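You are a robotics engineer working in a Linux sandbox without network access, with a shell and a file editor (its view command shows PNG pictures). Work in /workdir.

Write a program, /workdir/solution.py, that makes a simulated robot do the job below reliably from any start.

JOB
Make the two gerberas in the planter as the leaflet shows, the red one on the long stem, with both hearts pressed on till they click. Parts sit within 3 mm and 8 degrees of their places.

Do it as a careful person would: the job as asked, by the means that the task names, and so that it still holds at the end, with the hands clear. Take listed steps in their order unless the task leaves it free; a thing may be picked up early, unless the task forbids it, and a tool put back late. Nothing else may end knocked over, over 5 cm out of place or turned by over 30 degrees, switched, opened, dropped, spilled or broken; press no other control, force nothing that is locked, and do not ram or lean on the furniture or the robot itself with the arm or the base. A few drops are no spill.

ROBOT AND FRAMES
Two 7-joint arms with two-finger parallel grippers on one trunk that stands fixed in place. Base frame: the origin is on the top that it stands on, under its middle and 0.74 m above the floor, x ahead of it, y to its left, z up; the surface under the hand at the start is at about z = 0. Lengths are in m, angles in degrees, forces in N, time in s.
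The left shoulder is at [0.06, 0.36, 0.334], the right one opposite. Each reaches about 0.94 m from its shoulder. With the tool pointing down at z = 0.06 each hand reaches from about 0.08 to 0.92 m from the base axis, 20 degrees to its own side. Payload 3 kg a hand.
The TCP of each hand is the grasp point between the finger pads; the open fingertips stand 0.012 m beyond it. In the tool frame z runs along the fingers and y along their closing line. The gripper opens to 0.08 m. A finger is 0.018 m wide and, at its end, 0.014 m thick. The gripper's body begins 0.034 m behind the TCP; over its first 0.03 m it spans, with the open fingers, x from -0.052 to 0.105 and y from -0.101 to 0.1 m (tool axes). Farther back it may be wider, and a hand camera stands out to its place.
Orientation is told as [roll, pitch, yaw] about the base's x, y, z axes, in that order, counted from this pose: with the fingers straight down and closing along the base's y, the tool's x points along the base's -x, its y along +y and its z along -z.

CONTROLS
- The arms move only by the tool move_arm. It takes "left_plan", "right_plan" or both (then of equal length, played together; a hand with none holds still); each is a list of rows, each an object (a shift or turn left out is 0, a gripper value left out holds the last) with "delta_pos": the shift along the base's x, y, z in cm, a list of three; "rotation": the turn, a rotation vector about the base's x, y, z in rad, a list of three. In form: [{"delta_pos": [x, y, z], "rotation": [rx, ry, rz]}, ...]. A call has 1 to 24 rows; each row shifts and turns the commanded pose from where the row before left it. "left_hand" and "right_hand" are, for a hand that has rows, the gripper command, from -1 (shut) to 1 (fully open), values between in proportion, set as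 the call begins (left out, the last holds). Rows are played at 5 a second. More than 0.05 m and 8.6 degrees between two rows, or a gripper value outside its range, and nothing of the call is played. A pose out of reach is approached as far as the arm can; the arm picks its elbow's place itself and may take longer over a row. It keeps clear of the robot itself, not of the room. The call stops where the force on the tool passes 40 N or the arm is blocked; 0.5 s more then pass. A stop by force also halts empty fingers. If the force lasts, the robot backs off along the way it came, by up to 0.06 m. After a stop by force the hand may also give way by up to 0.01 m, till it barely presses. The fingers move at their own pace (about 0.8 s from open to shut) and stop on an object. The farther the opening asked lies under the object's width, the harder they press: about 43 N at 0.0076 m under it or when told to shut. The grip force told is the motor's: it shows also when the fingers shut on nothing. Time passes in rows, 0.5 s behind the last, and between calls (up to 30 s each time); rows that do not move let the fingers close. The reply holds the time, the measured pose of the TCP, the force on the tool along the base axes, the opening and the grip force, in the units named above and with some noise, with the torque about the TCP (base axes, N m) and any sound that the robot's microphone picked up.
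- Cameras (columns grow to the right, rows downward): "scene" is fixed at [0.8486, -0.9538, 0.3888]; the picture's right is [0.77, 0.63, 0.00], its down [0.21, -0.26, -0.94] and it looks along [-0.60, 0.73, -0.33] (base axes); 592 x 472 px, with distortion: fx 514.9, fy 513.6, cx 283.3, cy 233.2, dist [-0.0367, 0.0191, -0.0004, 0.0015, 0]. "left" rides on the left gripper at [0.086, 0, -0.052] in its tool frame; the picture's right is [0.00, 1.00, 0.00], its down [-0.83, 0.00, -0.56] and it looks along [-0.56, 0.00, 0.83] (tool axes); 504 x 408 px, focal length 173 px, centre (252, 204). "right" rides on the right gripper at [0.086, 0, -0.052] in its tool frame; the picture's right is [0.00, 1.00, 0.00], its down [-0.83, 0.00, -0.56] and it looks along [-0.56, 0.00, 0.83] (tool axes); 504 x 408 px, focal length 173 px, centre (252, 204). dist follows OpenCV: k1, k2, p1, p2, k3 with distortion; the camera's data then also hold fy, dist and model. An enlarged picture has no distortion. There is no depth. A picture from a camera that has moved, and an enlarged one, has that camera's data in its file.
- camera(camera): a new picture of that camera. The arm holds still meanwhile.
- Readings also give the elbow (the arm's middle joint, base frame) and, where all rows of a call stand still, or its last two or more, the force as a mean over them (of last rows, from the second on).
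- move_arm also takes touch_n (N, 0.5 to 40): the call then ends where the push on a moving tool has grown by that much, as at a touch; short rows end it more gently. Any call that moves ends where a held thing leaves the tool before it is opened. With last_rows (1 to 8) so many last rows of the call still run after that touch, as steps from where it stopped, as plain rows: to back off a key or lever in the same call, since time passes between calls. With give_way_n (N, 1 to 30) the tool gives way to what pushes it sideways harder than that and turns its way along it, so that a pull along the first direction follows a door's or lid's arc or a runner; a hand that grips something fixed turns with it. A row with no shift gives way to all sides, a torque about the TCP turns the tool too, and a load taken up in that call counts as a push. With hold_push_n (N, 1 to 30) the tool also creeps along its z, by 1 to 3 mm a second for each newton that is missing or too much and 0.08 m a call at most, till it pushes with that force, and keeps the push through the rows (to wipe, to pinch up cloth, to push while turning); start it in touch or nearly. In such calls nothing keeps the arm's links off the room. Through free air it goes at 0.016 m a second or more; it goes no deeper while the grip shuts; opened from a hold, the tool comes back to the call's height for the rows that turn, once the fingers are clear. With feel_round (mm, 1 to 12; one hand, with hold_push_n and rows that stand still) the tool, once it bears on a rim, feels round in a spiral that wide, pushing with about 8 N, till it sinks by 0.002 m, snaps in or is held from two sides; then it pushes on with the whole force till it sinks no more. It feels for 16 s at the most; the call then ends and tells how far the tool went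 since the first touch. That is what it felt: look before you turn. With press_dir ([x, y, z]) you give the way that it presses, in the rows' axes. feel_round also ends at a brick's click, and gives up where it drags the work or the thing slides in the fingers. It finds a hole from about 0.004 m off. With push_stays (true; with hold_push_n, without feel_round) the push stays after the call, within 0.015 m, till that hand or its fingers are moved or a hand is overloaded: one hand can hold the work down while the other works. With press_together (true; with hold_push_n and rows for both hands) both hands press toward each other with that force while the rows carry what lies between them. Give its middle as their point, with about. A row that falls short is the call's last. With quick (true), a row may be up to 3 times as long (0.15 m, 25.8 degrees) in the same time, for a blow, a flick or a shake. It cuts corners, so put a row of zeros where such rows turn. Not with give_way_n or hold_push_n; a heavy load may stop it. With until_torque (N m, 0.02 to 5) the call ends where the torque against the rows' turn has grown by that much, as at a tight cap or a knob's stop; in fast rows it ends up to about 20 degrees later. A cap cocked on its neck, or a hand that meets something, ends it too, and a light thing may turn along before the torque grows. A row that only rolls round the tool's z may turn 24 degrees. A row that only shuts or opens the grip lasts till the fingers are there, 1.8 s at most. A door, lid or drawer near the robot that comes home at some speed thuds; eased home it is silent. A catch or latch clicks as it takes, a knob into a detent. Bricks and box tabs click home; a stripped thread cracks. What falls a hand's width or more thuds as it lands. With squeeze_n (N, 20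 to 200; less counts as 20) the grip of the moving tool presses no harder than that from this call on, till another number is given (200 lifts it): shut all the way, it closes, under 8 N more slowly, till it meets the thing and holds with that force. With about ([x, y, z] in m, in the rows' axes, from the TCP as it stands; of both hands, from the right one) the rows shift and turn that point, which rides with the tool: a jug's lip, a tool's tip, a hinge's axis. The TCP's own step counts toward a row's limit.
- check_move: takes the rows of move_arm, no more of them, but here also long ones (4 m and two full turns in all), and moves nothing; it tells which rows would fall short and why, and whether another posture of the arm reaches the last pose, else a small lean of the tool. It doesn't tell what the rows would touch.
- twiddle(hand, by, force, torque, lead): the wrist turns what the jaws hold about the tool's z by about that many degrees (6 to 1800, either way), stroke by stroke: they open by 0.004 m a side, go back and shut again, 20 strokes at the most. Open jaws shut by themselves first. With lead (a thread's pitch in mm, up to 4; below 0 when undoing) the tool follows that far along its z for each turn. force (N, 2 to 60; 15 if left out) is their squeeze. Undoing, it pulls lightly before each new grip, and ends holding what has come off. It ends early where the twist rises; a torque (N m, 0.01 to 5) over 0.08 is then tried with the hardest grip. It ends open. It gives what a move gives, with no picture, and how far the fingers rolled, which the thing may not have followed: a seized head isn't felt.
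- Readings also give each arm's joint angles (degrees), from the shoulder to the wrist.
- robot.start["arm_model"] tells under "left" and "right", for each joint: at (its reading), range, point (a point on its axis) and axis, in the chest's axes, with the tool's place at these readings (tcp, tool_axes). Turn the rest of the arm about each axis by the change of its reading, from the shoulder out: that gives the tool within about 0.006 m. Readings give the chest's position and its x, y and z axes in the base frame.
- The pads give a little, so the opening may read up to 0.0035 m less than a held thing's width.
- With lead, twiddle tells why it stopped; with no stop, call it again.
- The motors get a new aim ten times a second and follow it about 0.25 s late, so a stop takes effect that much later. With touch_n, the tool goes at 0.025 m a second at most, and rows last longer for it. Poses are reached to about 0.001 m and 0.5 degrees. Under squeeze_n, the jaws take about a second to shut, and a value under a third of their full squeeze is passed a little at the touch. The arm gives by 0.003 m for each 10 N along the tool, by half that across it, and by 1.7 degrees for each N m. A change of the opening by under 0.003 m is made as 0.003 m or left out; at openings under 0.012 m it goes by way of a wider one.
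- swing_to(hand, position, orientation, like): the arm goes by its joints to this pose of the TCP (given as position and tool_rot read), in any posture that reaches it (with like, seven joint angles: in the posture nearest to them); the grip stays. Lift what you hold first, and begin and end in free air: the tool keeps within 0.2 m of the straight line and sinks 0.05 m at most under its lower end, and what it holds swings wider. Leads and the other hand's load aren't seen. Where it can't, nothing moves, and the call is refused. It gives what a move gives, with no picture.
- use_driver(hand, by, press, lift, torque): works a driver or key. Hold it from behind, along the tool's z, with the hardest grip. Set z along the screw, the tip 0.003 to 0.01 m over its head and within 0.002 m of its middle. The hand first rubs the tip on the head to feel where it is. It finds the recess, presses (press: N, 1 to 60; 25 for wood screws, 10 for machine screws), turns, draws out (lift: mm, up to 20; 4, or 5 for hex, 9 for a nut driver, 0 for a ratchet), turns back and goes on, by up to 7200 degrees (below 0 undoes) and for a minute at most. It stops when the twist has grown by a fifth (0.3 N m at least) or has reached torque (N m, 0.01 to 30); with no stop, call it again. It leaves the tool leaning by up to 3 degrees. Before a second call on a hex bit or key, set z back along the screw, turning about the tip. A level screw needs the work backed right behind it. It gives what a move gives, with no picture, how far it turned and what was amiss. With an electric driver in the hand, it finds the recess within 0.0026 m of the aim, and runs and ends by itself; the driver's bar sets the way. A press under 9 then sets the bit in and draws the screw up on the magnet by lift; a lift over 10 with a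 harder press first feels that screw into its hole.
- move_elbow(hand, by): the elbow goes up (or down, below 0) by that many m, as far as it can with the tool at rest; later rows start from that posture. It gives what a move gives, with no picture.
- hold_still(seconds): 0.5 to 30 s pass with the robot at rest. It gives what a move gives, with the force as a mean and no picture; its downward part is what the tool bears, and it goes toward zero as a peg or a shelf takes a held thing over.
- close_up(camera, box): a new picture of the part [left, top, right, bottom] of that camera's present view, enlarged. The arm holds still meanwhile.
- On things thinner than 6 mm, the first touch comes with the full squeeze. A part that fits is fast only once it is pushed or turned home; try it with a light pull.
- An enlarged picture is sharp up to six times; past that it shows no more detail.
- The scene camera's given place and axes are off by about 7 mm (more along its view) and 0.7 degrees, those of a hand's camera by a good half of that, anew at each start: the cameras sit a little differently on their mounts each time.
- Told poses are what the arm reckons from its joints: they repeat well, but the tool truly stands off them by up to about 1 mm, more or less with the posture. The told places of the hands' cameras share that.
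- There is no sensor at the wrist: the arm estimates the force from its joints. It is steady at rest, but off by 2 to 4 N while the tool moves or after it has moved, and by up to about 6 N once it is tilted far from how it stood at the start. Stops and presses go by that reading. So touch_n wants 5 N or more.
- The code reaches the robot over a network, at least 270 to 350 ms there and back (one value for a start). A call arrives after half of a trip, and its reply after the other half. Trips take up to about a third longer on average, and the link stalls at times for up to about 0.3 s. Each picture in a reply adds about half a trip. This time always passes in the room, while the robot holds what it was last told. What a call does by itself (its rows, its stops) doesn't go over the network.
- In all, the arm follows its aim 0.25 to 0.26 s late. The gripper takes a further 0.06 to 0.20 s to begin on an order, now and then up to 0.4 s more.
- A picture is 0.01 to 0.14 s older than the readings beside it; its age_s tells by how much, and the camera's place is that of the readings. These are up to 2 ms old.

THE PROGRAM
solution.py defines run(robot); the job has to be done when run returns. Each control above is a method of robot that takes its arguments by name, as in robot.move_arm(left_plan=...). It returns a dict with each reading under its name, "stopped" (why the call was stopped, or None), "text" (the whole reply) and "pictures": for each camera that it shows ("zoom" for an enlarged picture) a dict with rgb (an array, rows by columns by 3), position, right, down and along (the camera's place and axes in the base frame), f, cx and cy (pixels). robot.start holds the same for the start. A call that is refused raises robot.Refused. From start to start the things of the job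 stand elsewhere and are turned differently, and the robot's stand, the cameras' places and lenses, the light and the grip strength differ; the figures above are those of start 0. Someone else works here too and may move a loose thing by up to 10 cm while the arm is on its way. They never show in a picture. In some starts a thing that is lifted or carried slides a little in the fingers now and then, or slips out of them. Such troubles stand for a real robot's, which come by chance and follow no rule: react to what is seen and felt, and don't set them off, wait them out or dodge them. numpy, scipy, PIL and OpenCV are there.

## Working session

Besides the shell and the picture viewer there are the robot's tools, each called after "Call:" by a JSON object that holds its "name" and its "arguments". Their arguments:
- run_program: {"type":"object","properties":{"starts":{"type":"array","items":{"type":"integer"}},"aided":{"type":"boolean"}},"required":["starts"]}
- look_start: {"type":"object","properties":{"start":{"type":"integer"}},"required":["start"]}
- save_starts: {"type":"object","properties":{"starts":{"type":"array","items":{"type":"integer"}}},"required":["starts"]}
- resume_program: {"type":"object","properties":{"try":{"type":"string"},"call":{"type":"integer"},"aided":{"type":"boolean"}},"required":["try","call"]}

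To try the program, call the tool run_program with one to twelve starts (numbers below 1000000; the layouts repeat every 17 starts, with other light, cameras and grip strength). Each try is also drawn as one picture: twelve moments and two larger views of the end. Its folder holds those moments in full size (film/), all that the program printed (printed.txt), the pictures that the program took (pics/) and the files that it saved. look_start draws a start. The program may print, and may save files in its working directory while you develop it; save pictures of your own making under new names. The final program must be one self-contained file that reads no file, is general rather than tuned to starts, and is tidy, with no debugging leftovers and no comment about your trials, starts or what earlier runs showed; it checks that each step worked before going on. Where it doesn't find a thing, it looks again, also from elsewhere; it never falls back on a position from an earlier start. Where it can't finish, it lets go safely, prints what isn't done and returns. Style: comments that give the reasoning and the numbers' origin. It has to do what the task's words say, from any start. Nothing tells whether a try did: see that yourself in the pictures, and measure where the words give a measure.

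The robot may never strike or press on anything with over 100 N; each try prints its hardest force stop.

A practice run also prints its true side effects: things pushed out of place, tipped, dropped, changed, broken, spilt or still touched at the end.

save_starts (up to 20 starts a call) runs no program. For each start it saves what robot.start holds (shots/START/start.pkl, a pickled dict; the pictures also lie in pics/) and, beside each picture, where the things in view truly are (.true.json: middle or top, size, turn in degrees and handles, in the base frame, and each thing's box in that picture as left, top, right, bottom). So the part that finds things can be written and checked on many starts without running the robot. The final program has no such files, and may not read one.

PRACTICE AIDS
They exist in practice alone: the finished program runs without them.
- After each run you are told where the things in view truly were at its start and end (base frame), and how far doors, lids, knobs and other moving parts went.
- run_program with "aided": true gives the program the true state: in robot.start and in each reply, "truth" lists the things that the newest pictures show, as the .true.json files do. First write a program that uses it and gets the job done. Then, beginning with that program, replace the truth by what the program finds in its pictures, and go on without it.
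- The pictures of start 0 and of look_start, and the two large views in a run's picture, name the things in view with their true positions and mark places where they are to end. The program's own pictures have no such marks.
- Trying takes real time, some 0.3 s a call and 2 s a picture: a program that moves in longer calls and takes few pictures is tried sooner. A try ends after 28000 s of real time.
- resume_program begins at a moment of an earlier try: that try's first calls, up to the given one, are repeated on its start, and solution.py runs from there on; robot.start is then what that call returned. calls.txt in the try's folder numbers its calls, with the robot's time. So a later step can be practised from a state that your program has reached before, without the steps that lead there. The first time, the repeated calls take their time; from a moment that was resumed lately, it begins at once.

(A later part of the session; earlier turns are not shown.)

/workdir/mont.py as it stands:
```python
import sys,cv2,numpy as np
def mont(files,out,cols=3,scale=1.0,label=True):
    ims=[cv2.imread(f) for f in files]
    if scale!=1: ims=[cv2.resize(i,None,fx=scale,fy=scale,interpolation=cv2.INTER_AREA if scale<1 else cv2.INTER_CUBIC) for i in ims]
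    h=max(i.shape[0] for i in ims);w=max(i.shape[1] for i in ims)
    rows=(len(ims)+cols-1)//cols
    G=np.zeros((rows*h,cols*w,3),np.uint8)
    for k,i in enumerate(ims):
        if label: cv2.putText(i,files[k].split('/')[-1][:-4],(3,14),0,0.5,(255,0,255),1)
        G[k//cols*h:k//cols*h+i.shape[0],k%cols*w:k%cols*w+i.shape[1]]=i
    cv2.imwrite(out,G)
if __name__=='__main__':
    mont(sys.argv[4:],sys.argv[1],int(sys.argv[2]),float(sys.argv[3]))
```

```bash
cd /workdir; head -c 6000 runs/005_start5/printed.txt; ls runs/005_start5/pics; python3 mont.py m1.png 3 1 runs/005_start5/pics/*zoom.png
```

```text
1.0390064716339111 ['stopped', 'text', 'clock', 'left_position', 'left_tool_rot', 'left_wrist_force', 'left_wrist_torque', 'left_width', 'left_grip_force', 'left_joint angles', 'left_elbow', 'right_position', 'right_tool_rot', 'right_wrist_force', 'right_wrist_torque', 'right_width', 'right_grip_force', 'right_joint angles', 'right_elbow', "right joints allow a turn about the tool's z of", 'chest position', 'chest axes', 'truth', 'pictures'] []
clock: 1.1
left_position: [0.485, -0.0144, 0.352]
left_tool_rot: [0.0, 0.0, 0.0]
left_wrist_force: [0.0, 0.0, 0.0]
left_wrist_torque: [0.0, 0.0, 0.0]
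left_width: 0.08
left_grip_force: 0.0
left_joint angles: [35.5, 2.4, 5.9, 112.6, -0.3, 65.0, 41.6]
left_elbow: [0.132, 0.298, 0.6459]
right_position: [0.4009, -0.501, 0.3332]
right_tool_rot: [-0.1, 0.0, 0.2]
right_wrist_force: [-0.6, -0.9, -0.5]
right_wrist_torque: [0.2, 0.13, -0.03]
right_width: 0.08
right_grip_force: 0.1
right_joint angles: [-23.3, -32.0, 0.8, 149.7, 0.4, 62.2, -23.0]
right_elbow: [-0.0291, -0.3199, 0.6459]
right joints allow a turn about the tool's z of: [200.0, -240.0]
chest position: [0.0, -0.0, 0.3339]
chest axes: [[1.0, 0.0, 0.0], [0.0, 1.0, 0.0], [0.0, 0.0, 1.0]]
0.7925915718078613 {'stopped': None, 'text': "right hand would fall short: row 1, 2 (row 1: the arm would meet the robot's body; short by 0.153 m and 0.0 degrees; no clear posture reaches the last pose from here)", 'right hand would fall short': "row 1, 2 (row 1: the arm would meet the robot's body; short by 0.153 m and 0.0 degrees; no clear posture reaches the last pose from here)", 'pictures': {}}
1.1790030002593994 {'stopped': None, 'text': "right hand would fall short: row 2 (row 2: the arm would meet the robot's body; short by 0.205 m and 0.0 degrees; no clear posture reaches the last pose from here; it does with the tool turned by [-21.0, 21.0, 0.0] degrees about the base axes)", 'right hand would fall short': "row 2 (row 2: the arm would meet the robot's body; short by 0.205 m and 0.0 degrees; no clear posture reaches the last pose from here; it does with the tool turned by [-21.0, 21.0, 0.0] degrees about the base axes)", 'pictures': {}}
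1.0680594444274902 {'stopped': None, 'text': 'left hand would fall short: row 1, 2 (row 1: the arm would meet the other arm; short by 0.111 m and 0.0 degrees; no clear posture reaches the last pose from here)', 'left hand would fall short': 'row 1, 2 (row 1: the arm would meet the other arm; short by 0.111 m and 0.0 degrees; no clear posture reaches the last pose from here)', 'pictures': {}}
0.988867998123169 {'stopped': None, 'text': "left hand would fall short: row 2 (row 2: the arm would meet the robot's body; short by 0.21 m and 0.0 degrees; no clear posture reaches the last pose from here; it does with the tool turned by [-21.0, 21.0, 0.0] degrees about the base axes)", 'left hand would fall short': "row 2 (row 2: the arm would meet the robot's body; short by 0.21 m and 0.0 degrees; no clear posture reaches the last pose from here; it does with the tool turned by [-21.0, 21.0, 0.0] degrees about the base axes)", 'pictures': {}}
1.0676138401031494 ['stopped', 'text', 'clock', 'left_position', 'left_tool_rot', 'left_wrist_force', 'left_mean force', 'left_wrist_torque', 'left_width', 'left_grip_force', 'left_joint angles', 'left_elbow', 'right_position', 'right_tool_rot', 'right_wrist_force', 'right_mean force', 'right_wrist_torque', 'right_width', 'right_grip_force', 'right_joint angles', 'right_elbow', 'chest position', 'chest axes', 'truth', 'pictures'] clock: 3.9
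left_position: [0.485, -0.0143, 0.3521]
left_tool_rot: [0.0, 0.0, 0.0]
left_wrist_force: [0.0, 0.0, 0.0]
left_mean force: [0.0, -0.02, 0.0]
left_wrist_torque: [0.0, -0.01, 0.01]
left_width: 0.08
left_grip_force: 0.1
left_joint angles: [35.5, 2.3, 5.9, 112.6, -0.3, 65.0, 41.6]
left_elbow: [0.132, 0.298, 0.6459]
right_position: [0.4009, -0.501, 0.333]
right_tool_rot: [-0.1, 0.0, 0.2]
right_wrist_force: [-0.5, -0.6, -0.6]
right_mean force: [-0.62, -0.7, -0.58]
right_wrist_torque: [0.16, 0.13, -0.03]
right_width: 0.08
right_grip_force: 0.1
right_joint angles: [-23.3, -32.0, 0.8, 149.7, 0.4, 62.2, -23.0]
right_elbow: [-0.0291, -0.3199, 0.6459]
chest position: [0.0, -0.0, 0.3339]
chest axes: [[1.0, 0.0, 0.0], [0.0, 1.0, 0.0], [0.0, 0.0, 1.0]]
0.9425830841064453 ['stopped', 'text', 'taken', 'truth', 'pictures'] taken
0.7757980823516846 4.53 times; it has an f, cx and cy of its own
0.7112963199615479 4.53 times; it has an f, cx and cy of its own
1.3437180519104004 2.02 times; it has an f, cx and cy of its own
2.0542778968811035 clock: 9.8
left_position: [0.4851, -0.0143, 0.3521]
left_tool_rot: [0.0, 0.0, 0.0]
left_wrist_force: [-0.4, -0.2, -0.2]
left_wrist_torque: [0.02, -0.04, 0.03]
left_width: 0.08
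left_grip_force: 0.2
left_joint angles: [35.5, 2.3, 5.9, 112.6, -0.3, 65.0, 41.6]
left_elbow: [0.132, 0.298, 0.6459]
right_position: [0.3005, -0.4501, 0.3005]
right_tool_rot: [-0.2, 0.0, 30.0]
right_wrist_force: [0.2, -0.6, 0.3]
right_wrist_torque: [0.11, 0.07, 0.0]
right_width: 0.08
right_grip_force: 0.0
right_joint angles: [28.2, -75.0, -43.2, 165.4, -41.7, 85.7, -11.7]
right_elbow: [-0.1679, -0.5471, 0.474]
chest position: [0.0, -0.0, 0.3339]
chest axes: [[1.0, 0.0001, 0.0], [-0.0001, 1.0, 0.0], [0.0, 0.0, 1.0]]
clock: 11.5
left_position: [0.4851, -0.0143, 0.3521]
left_tool_rot: [0.0, 0.0, 0.0]
left_wrist_force: [-0.3, -0.2, 0.0]
left_mean force: [-0.35, -0.21, -0.05]
left_wrist_torque: [0.02, -0.04, 0.03]
left_width: 0.08
left_grip_force: 0.1
left_joint angles: [35.5, 2.3, 5.9, 112.6, -0.3, 65.0, 41.6]
left_elbow: [0.132, 0.298, 0.6459]
right_position: [0.3003, -0.4503, 0.3]
right_tool_rot: [-0.2, 0.0, 30.0]
right_wrist_force: [0.3, -0.7, 0.5]
right_mean force: [0.21, -0.75, 0.46]
right_wrist_torque: [0.16, 0.09, -0.02]
right_width: 0.018
right_grip_force: 0.0
right_joint angles: [28.1, -74.9, -43.2, 165.5, -41.7, 85.7, -11.7]
right_elbow: [-0.169, -0.5462, 0.474]
right joints allow a turn about the tool's z of: [220.0000_left.json
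000_left.png
000_right.json
000_right.png
000_scene.json
000_scene.png
007_right.json
007_right.png
008_zoom.json
008_zoom.png
009_zoom.json
009_zoom.png
011_zoom.json
011_zoom.png
012_zoom.json
012_zoom.png
013_zoom.json
013_zoom.png
017_zoom.json
017_zoom.png
018_zoom.json
018_zoom.png
```

View /workdir/m1.png

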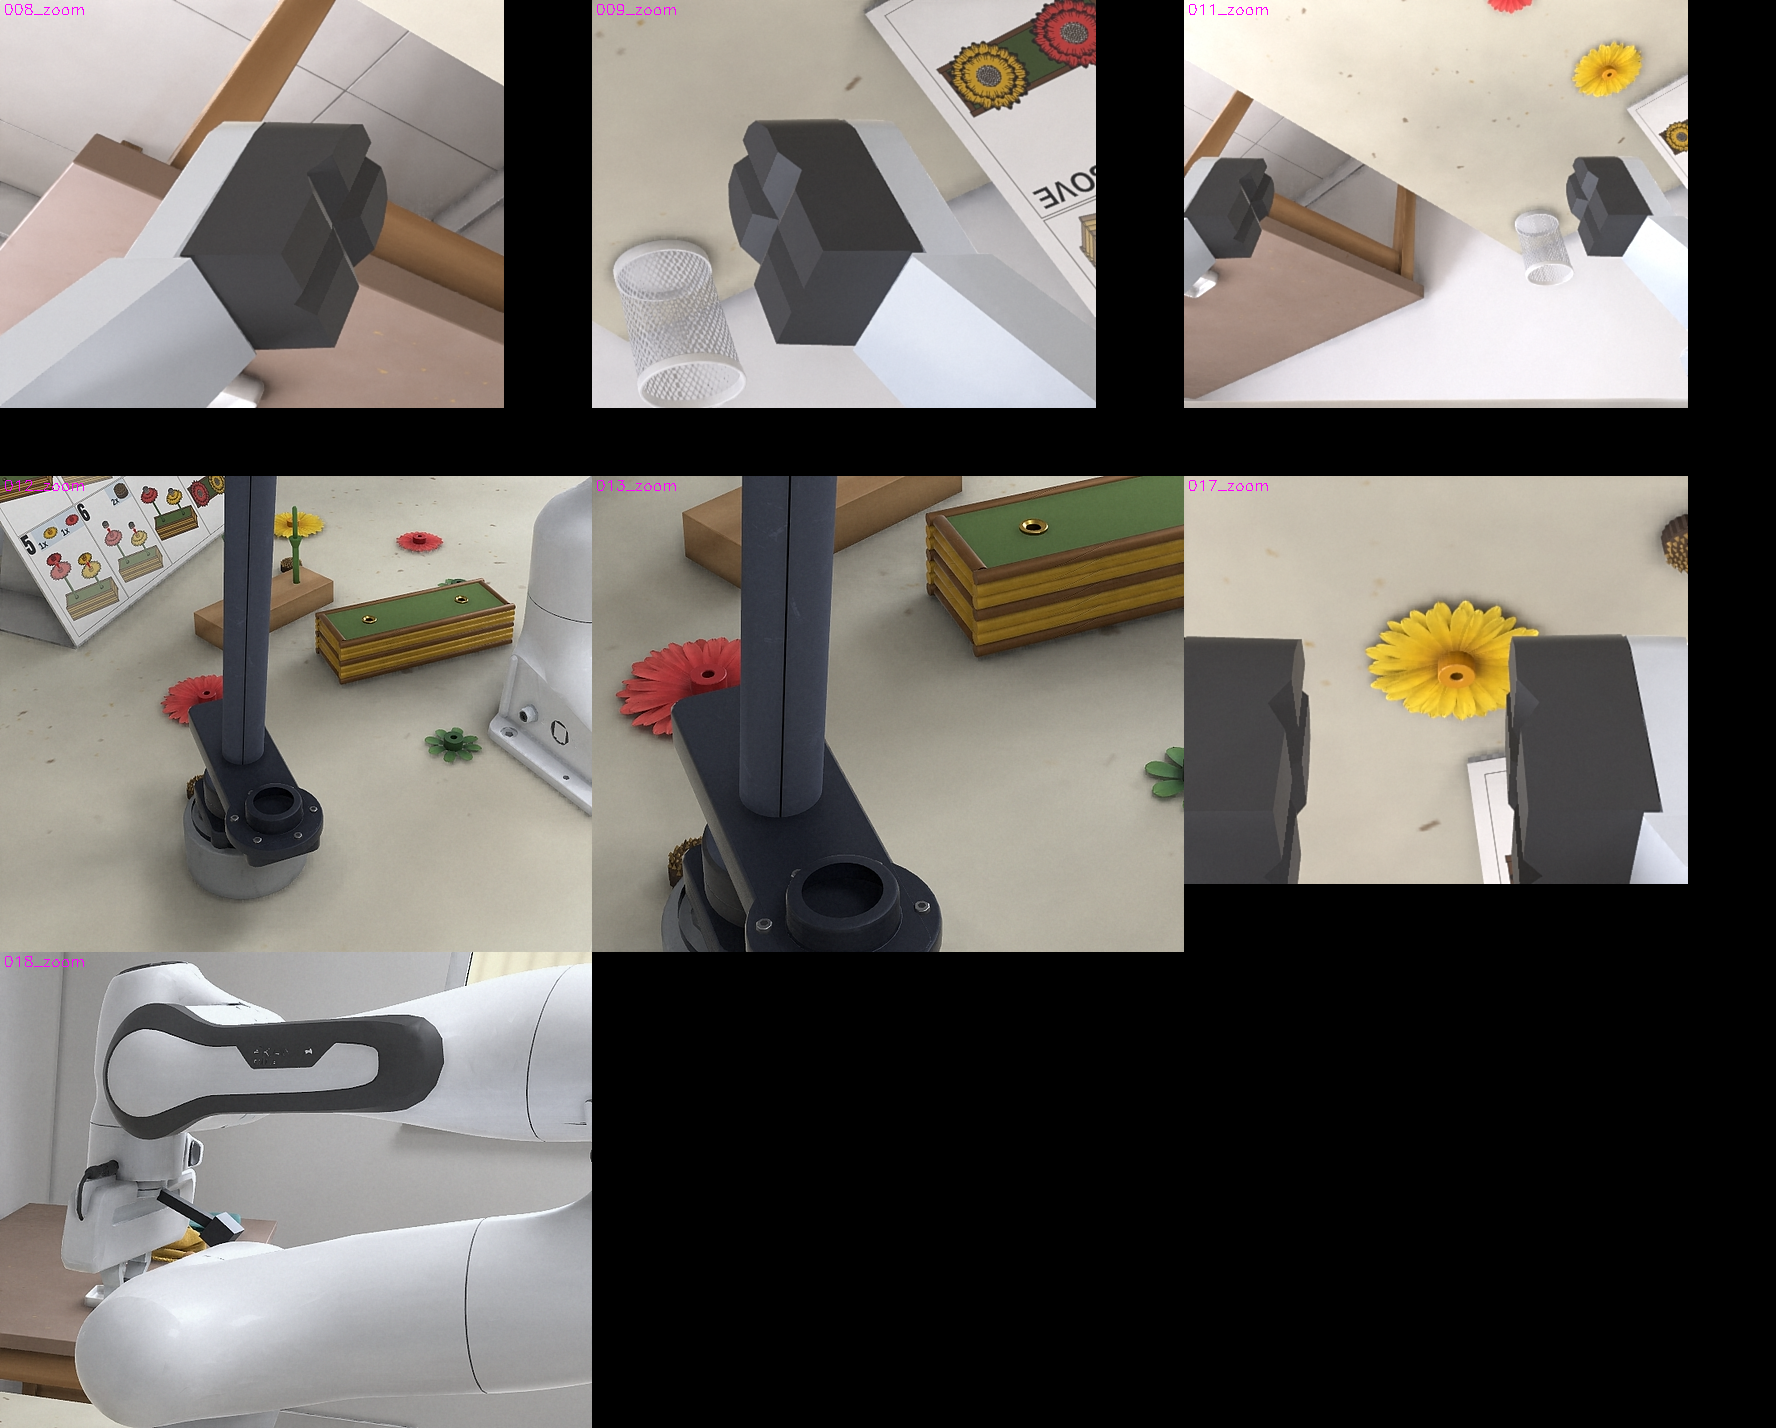

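```bash
cd /workdir; cat > pole.py <<'E'
import pickle,numpy as np,cv2
def rect(p,origin,ax,ay,w,h,res):
    u,v=np.meshgrid(np.arange(w),np.arange(h))
    P=np.array(origin)+u[...,None]*res*np.array(ax)+v[...,None]*res*np.array(ay)
    d=P-p['position']; x=d@p['right']/(d@p['along']); y=d@p['down']/(d@p['along'])
    k=p.get('dist',[0]*5); r2=x*x+y*y; s=1+k[0]*r2+k[1]*r2*r2
    xd=x*s+2*k[2]*x*y+k[3]*(r2+2*x*x); yd=y*s+k[2]*(r2+2*y*y)+2*k[3]*x*y
    return cv2.remap(p['rgb'][:,:,::-1].copy(),(xd*p['f']+p['cx']).astype('f4'),(yd*p.get('fy',p['f'])+p['cy']).astype('f4'),cv2.INTER_CUBIC)
ims=[]
for s in (13,7,14,16):
    p=pickle.load(open(f'shots/{s}/start.pkl','rb'))['pictures']['scene']
    im=rect(p,[-0.2,0,0.45],[1,0,0],[0,0,-1],400,500,0.001)
    for x in range(0,400,50): cv2.line(im,(x,0),(x,500),(255,0,255) if x==200 else (0,255,255),1)
    for y in range(0,500,50): cv2.line(im,(0,y),(400,y),(255,0,255) if y==450 else (0,255,255),1)
    ims.append(im)
cv2.imwrite('m1.png',np.hstack(ims))
E
python3 pole.py
```

```text
(no output)
```

View /workdir/m1.png

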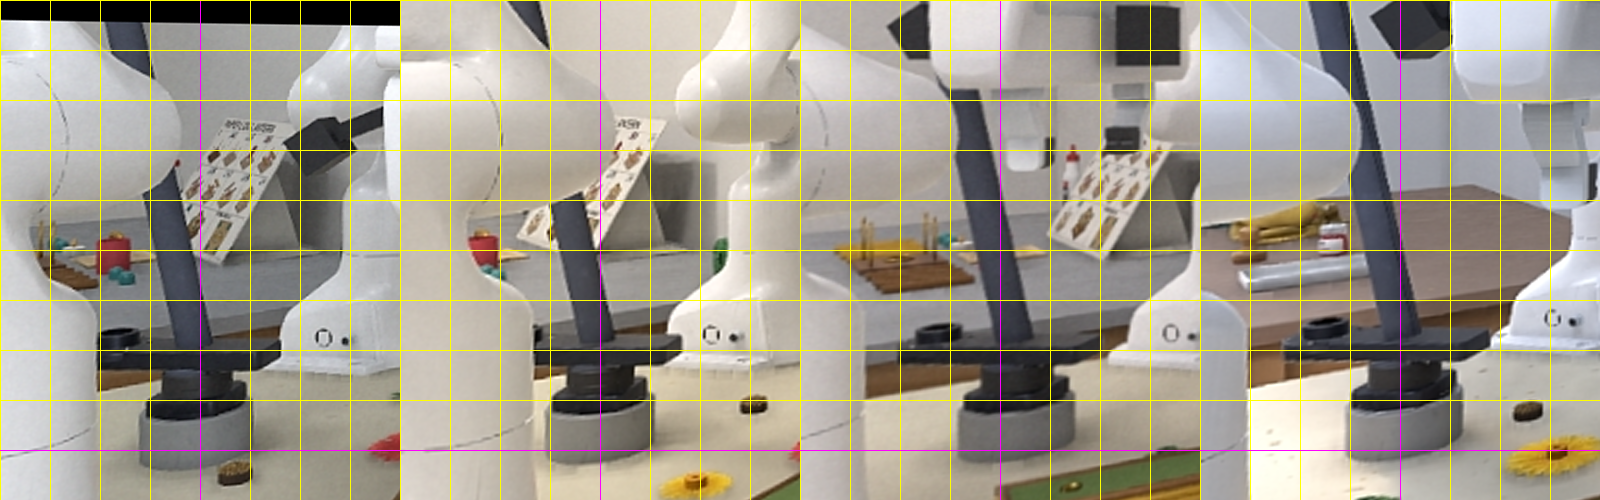

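```bash
cd /workdir; cat > rect.py <<'E'
import pickle,numpy as np,cv2
def rect(p,origin,ax,ay,w,h,res):
    u,v=np.meshgrid(np.arange(w),np.arange(h))
    P=np.array(origin)+u[...,None]*res*np.array(ax)+v[...,None]*res*np.array(ay)
    d=P-p['position']; z=np.maximum(d@p['along'],1e-3); x=d@p['right']/z; y=d@p['down']/z
    k=p.get('dist',[0]*5); r2=x*x+y*y; s=1+k[0]*r2+k[1]*r2*r2
    xd=x*s+2*k[2]*x*y+k[3]*(r2+2*x*x); yd=y*s+k[2]*(r2+2*y*y)+2*k[3]*x*y
    return cv2.remap(p['rgb'][:,:,::-1].copy(),(xd*p['f']+p['cx']).astype('f4'),(yd*p.get('fy',p['f'])+p['cy']).astype('f4'),cv2.INTER_CUBIC)
if __name__=='__main__':
  ims=[]
  for s in (6,8,9,3,2,15):
    p=pickle.load(open(f'shots/{s}/start.pkl','rb'))['pictures']['scene']
    im=rect(p,[1.2,1.0,0],[0,-1,0],[-1,0,0],500,400,0.004)
    for x in range(0,500,50): cv2.line(im,(x,0),(x,500),(255,0,255) if x==250 else (0,255,255),1)
    for y in range(0,500,50): cv2.line(im,(0,y),(500,y),(255,0,255) if y==300 else (0,255,255),1)
    ims.append(im)
  cv2.imwrite('m1.png',np.vstack([np.hstack(ims[:3]),np.hstack(ims[3:])]))
E
python3 rect.py
```

```text
(no output)
```

View /workdir/m1.png

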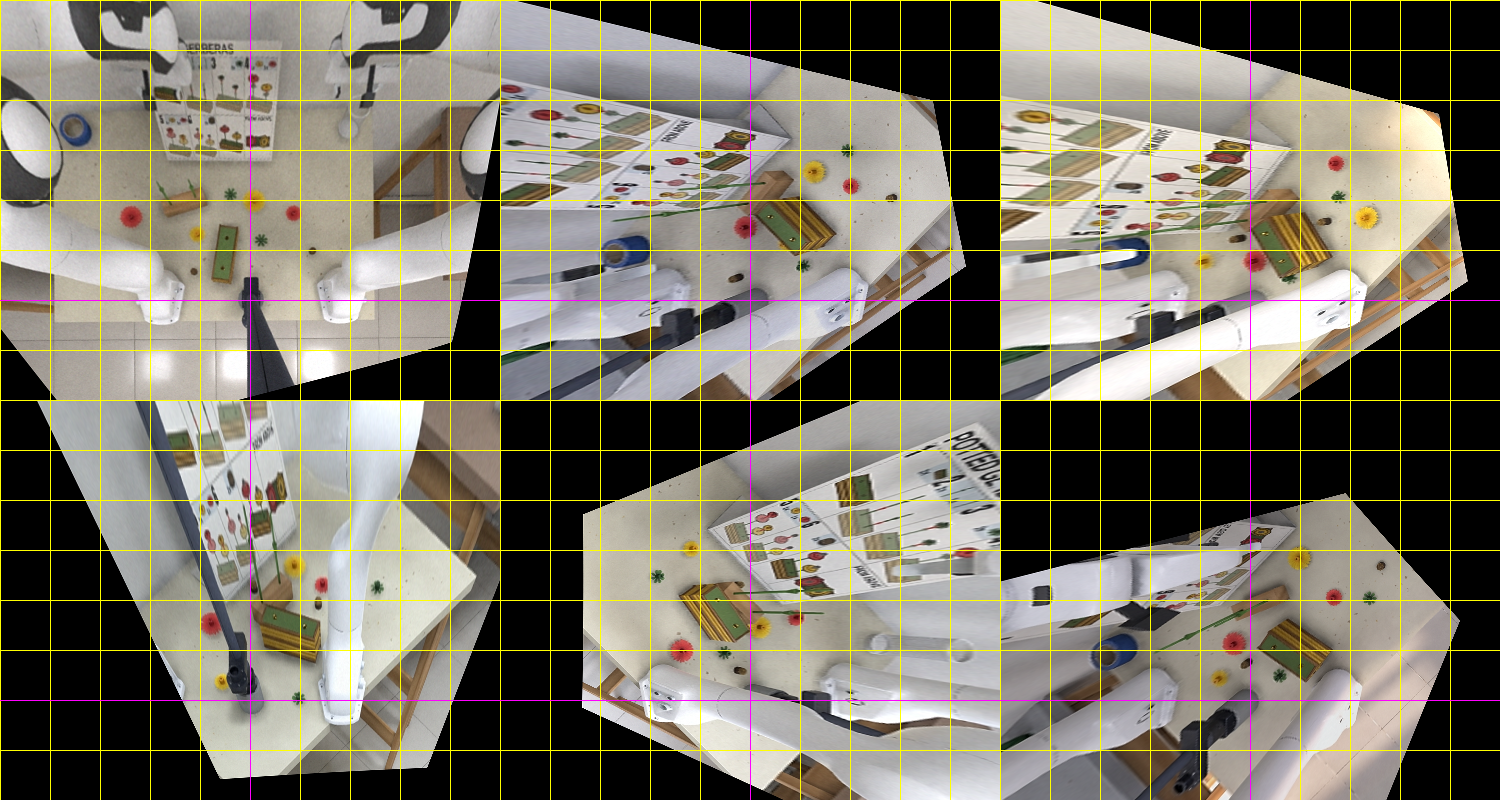

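```bash
mkdir -p /workdir/src; cd /workdir; cat > src/a_kin.py <<'E'
import numpy as np
import cv2
from scipy.optimize import least_squares
from scipy.spatial.transform import Rotation

UP = np.array([0.0, 0.0, 1.0])
TOOL_DOWN = np.diag([-1.0, 1.0, -1.0])      # the tool's axes at roll = pitch = yaw = 0


# ---------------------------------------------------------------- geometry

def unit(v):
    v = np.asarray(v, float)
    return v / np.maximum(np.linalg.norm(v, axis=-1, keepdims=True), 1e-12)


def dot(a, b):
    return np.sum(a * b, axis=-1)


def turn(axis, angle):
    """Rotation matrices about the coordinate axis 0, 1 or 2; the angle may be an array."""
    angle = np.asarray(angle, float)
    i, j = (axis + 1) % 3, (axis + 2) % 3
    m = np.zeros(angle.shape + (3, 3))
    m[..., axis, axis] = 1
    m[..., i, i] = m[..., j, j] = np.cos(angle)
    m[..., j, i] = np.sin(angle)
    m[..., i, j] = -np.sin(angle)
    return m


def tool_axes(yaw, pitch=0.0):
    """The tool turned by yaw and leaning about its closing line; a pitch above 0 lifts the camera."""
    return turn(2, yaw) @ turn(1, pitch) @ TOOL_DOWN


def heading(angle):
    return np.array([np.cos(angle), np.sin(angle), 0.0])


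# ---------------------------------------------------------------- the arms

class Arm:
    """Kinematics and outline of one arm. Joint angles are in radians and unmirrored."""

    def __init__(self, name, start):
        model = start["arm_model"][name]
        point, axis = np.array(model["point"]), np.array(model["axis"])
        self.name = name
        self.shoulder = np.array(start["chest position"]) + point[0]
        # One arm counts its roll joints the other way round.
        mirror = np.sign(axis[0][2])
        self.sign = np.array([mirror, 1, mirror, 1, mirror, 1, mirror])
        limits = np.radians(model["range"]) * self.sign[:, None]
        self.low, self.high = limits.min(1), limits.max(1)
        self.upper = np.linalg.norm(point[2] - point[1])
        self.crank = np.linalg.norm(point[3] - point[2])
        self.fore = abs((point[4] - point[3]) @ axis[4])
        self.length = abs((np.array(model["tcp"]) - point[5]) @ axis[6])
        self.offset = np.linalg.norm(np.cross(point[6] - point[5], axis[6]))

    def frames(self, q):
        """Origin and axes of the seven links; the last is the tool's, with the TCP as origin."""
        q = np.asarray(q, float)
        steps = [(0, 0, 0), (0, 0, 0), (0, 0, self.upper), (self.crank, 0, 0),
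                 (-self.crank, 0, self.fore), (0, 0, 0), (-self.offset, 0, self.length)]
        p, r, out = self.shoulder + np.zeros(q.shape[:-1] + (3,)), np.eye(3), []
        for k, step in enumerate(steps):
            p = p + r @ np.array(step, float)
            r = r @ turn(1 if k % 2 else 2, q[..., k])
            out.append((p, r))
        return out

    def solve(self, tcp, axes, swivel):
        """Joints for tool poses (arrays broadcast), and their room to the nearest limit (below 0: none).

        The swivel turns the wrist about the tool's z, away from where it faces the shoulder;
        that fixes the arm's one spare freedom, and 0 is the elbow straight up."""
        swivel = np.asarray(swivel, float)[..., None]
        x, z = axes[..., 0], axes[..., 2]
        back = self.shoulder - tcp
        back = unit(back * [1, 1, 0] - z * (dot(back * [1, 1, 0], z) / np.where(abs(z[..., 2]) > 0.1, z[..., 2], 0.1))[..., None] * 0
                    - UP * (dot(back * [1, 1, 0], z) / np.minimum(z[..., 2], -0.1))[..., None])
        x6 = back * np.cos(swivel) + np.cross(z, back) * np.sin(swivel)
        y6 = np.cross(z, x6)
        z = z + 0 * x6
        reach = tcp - self.length * z + self.offset * x6 - self.shoulder
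        d = np.linalg.norm(reach, axis=-1)
        a, b = np.hypot(self.upper, self.crank), np.hypot(self.fore, self.crank)
        bend_a, bend_b = np.arctan2(self.crank, self.upper), np.arctan2(self.crank, self.fore)
        cos_elbow = (d * d - a * a - b * b) / (2 * a * b)
        q4 = np.arccos(np.clip(cos_elbow, -1, 1)) + bend_a + bend_b
        # The forearm lies on a cone round the line from shoulder to wrist, square to the wrist's axis.
        cone = np.arccos(np.clip((d * d + b * b - a * a) / (2 * d * b), -1, 1)) + bend_b
        u = unit(reach)
        ux, uz = dot(u, x6), dot(u, z)
        cos_wrist = np.cos(cone) / np.hypot(ux, uz)
        q6 = np.arctan2(-ux, uz) - np.arccos(np.clip(cos_wrist, -1, 1))
        z5 = z * np.cos(q6)[..., None] - x6 * np.sin(q6)[..., None]
        y4 = unit(np.cross(u, z5))
        x4 = np.cross(y4, z5)
        q5 = np.arctan2(-dot(y6, x4), dot(y6, y4))
        z3 = z5 * np.cos(q4)[..., None] - x4 * np.sin(q4)[..., None]
        q7 = np.arctan2(dot(x, y6), dot(x, x6))
        q7 = (q7 - self.low[6] + 0.2) % (2 * np.pi) + self.low[6] - 0.2
        # Of the two shoulder postures take the one that faces the wrist.
        side = np.where(dot(z3[..., :2], reach[..., :2]) < 0, -1.0, 1.0)
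        q1 = np.arctan2(side * z3[..., 1], side * z3[..., 0])
        q2 = side * np.arccos(np.clip(z3[..., 2], -1, 1))
        y2 = np.stack([-np.sin(q1), np.cos(q1), 0 * q1], -1)
        q3 = np.arctan2(-dot(y4, np.cross(y2, z3)), dot(y4, y2))
        q = np.stack(np.broadcast_arrays(q1, q2, q3, q4, q5, q6, q7), -1)
        room = np.minimum(q - self.low, self.high - q).min(-1)
        return q, np.where((abs(cos_elbow) < 1) & (abs(cos_wrist) < 1), room, -1.0)
E
cat > t1.py <<'E'
exec(open('src/a_kin.py').read())
import pickle
for s in range(0,17,3):
  st=pickle.load(open(f'shots/{s}/start.pkl','rb'))
  for n in('left','right'):
    A=Arm(n,st); q=np.radians(st[n+'_joint angles'])*A.sign
    F=A.frames(q); p,R=F[-1]
    sw=np.radians(np.arange(-60,60,.05)); Q,room=A.solve(p,R,sw)
    e=np.abs(Q-q).max(1); k=e.argmin()
    print(s,n,np.round(p-st[n+'_position'],4),np.round(F[3][0]-st[n+'_elbow'],4),np.degrees([sw[k],e[k],room[k]]).round(2), np.abs(A.frames(Q[room>0])[-1][0]-p).max())
print(A.upper,A.crank,A.fore,A.length,A.offset)
E
python3 t1.py
```

```text
0 left [0.0004 0.     0.0011] [-0.0005  0.0002  0.0003] [ 0.4  0.1 56.4] 1.1102230246251565e-15
0 right [-0.0001  0.0002  0.0001] [-0.0003 -0.0002  0.0004] [-15.8   0.   13.5] 4.440892098500626e-16
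3 left [-0.0001  0.0005 -0.0003] [-0.0006 -0.0001  0.0001] [ 0.7   0.1  76.52] 8.326672684688674e-16
3 right [-0.0002  0.0004 -0.0001] [-0.0002  0.0002  0.0004] [ 0.65  0.06 24.2 ] 4.440892098500626e-16
6 left [ 0.0005 -0.0006  0.0011] [0.0001 0.0004 0.0002] [-0.2   0.38 42.6 ] 2.609024107869118e-15
6 right [-0.0005 -0.0004 -0.0002] [-0.0004 -0.0002 -0.0003] [3.00e-01 2.00e-02 4.12e+01] 1.609823385706477e-15
9 left [-0.0001  0.0003  0.0002] [ 0.0003 -0.0002 -0.0003] [1.910e+01 3.000e-02 5.661e+01] 1.2212453270876722e-15
9 right [-0.0003  0.0006 -0.0008] [-0.     -0.0003 -0.0006] [ 0.7   0.03 18.5 ] 5.551115123125783e-16
12 left [-0.0003 -0.0004 -0.0007] [0.0004 0.0003 0.0003] [-0.25  0.05 28.8 ] 5.551115123125783e-16
12 right [-0.0001  0.0002 -0.0006] [0.0001 0.0003 0.0001] [-1.00e+00  1.00e-02  7.62e+01] 8.326672684688674e-16
15 left [ 0.0002 -0.0002  0.0006] [-0.0005  0.0003  0.0001] [ 0.35  0.13 73.92] 9.992007221626409e-16
15 right [-0.0001  0.0009  0.    ] [ 0.0001  0.0005 -0.0002] [2.50e-01 6.00e-02 6.86e+01] 7.771561172376096e-16
0.3159880061014974 0.08253126680234588 0.3839747599999999 0.20695899999999998 0.08800852931639984
```

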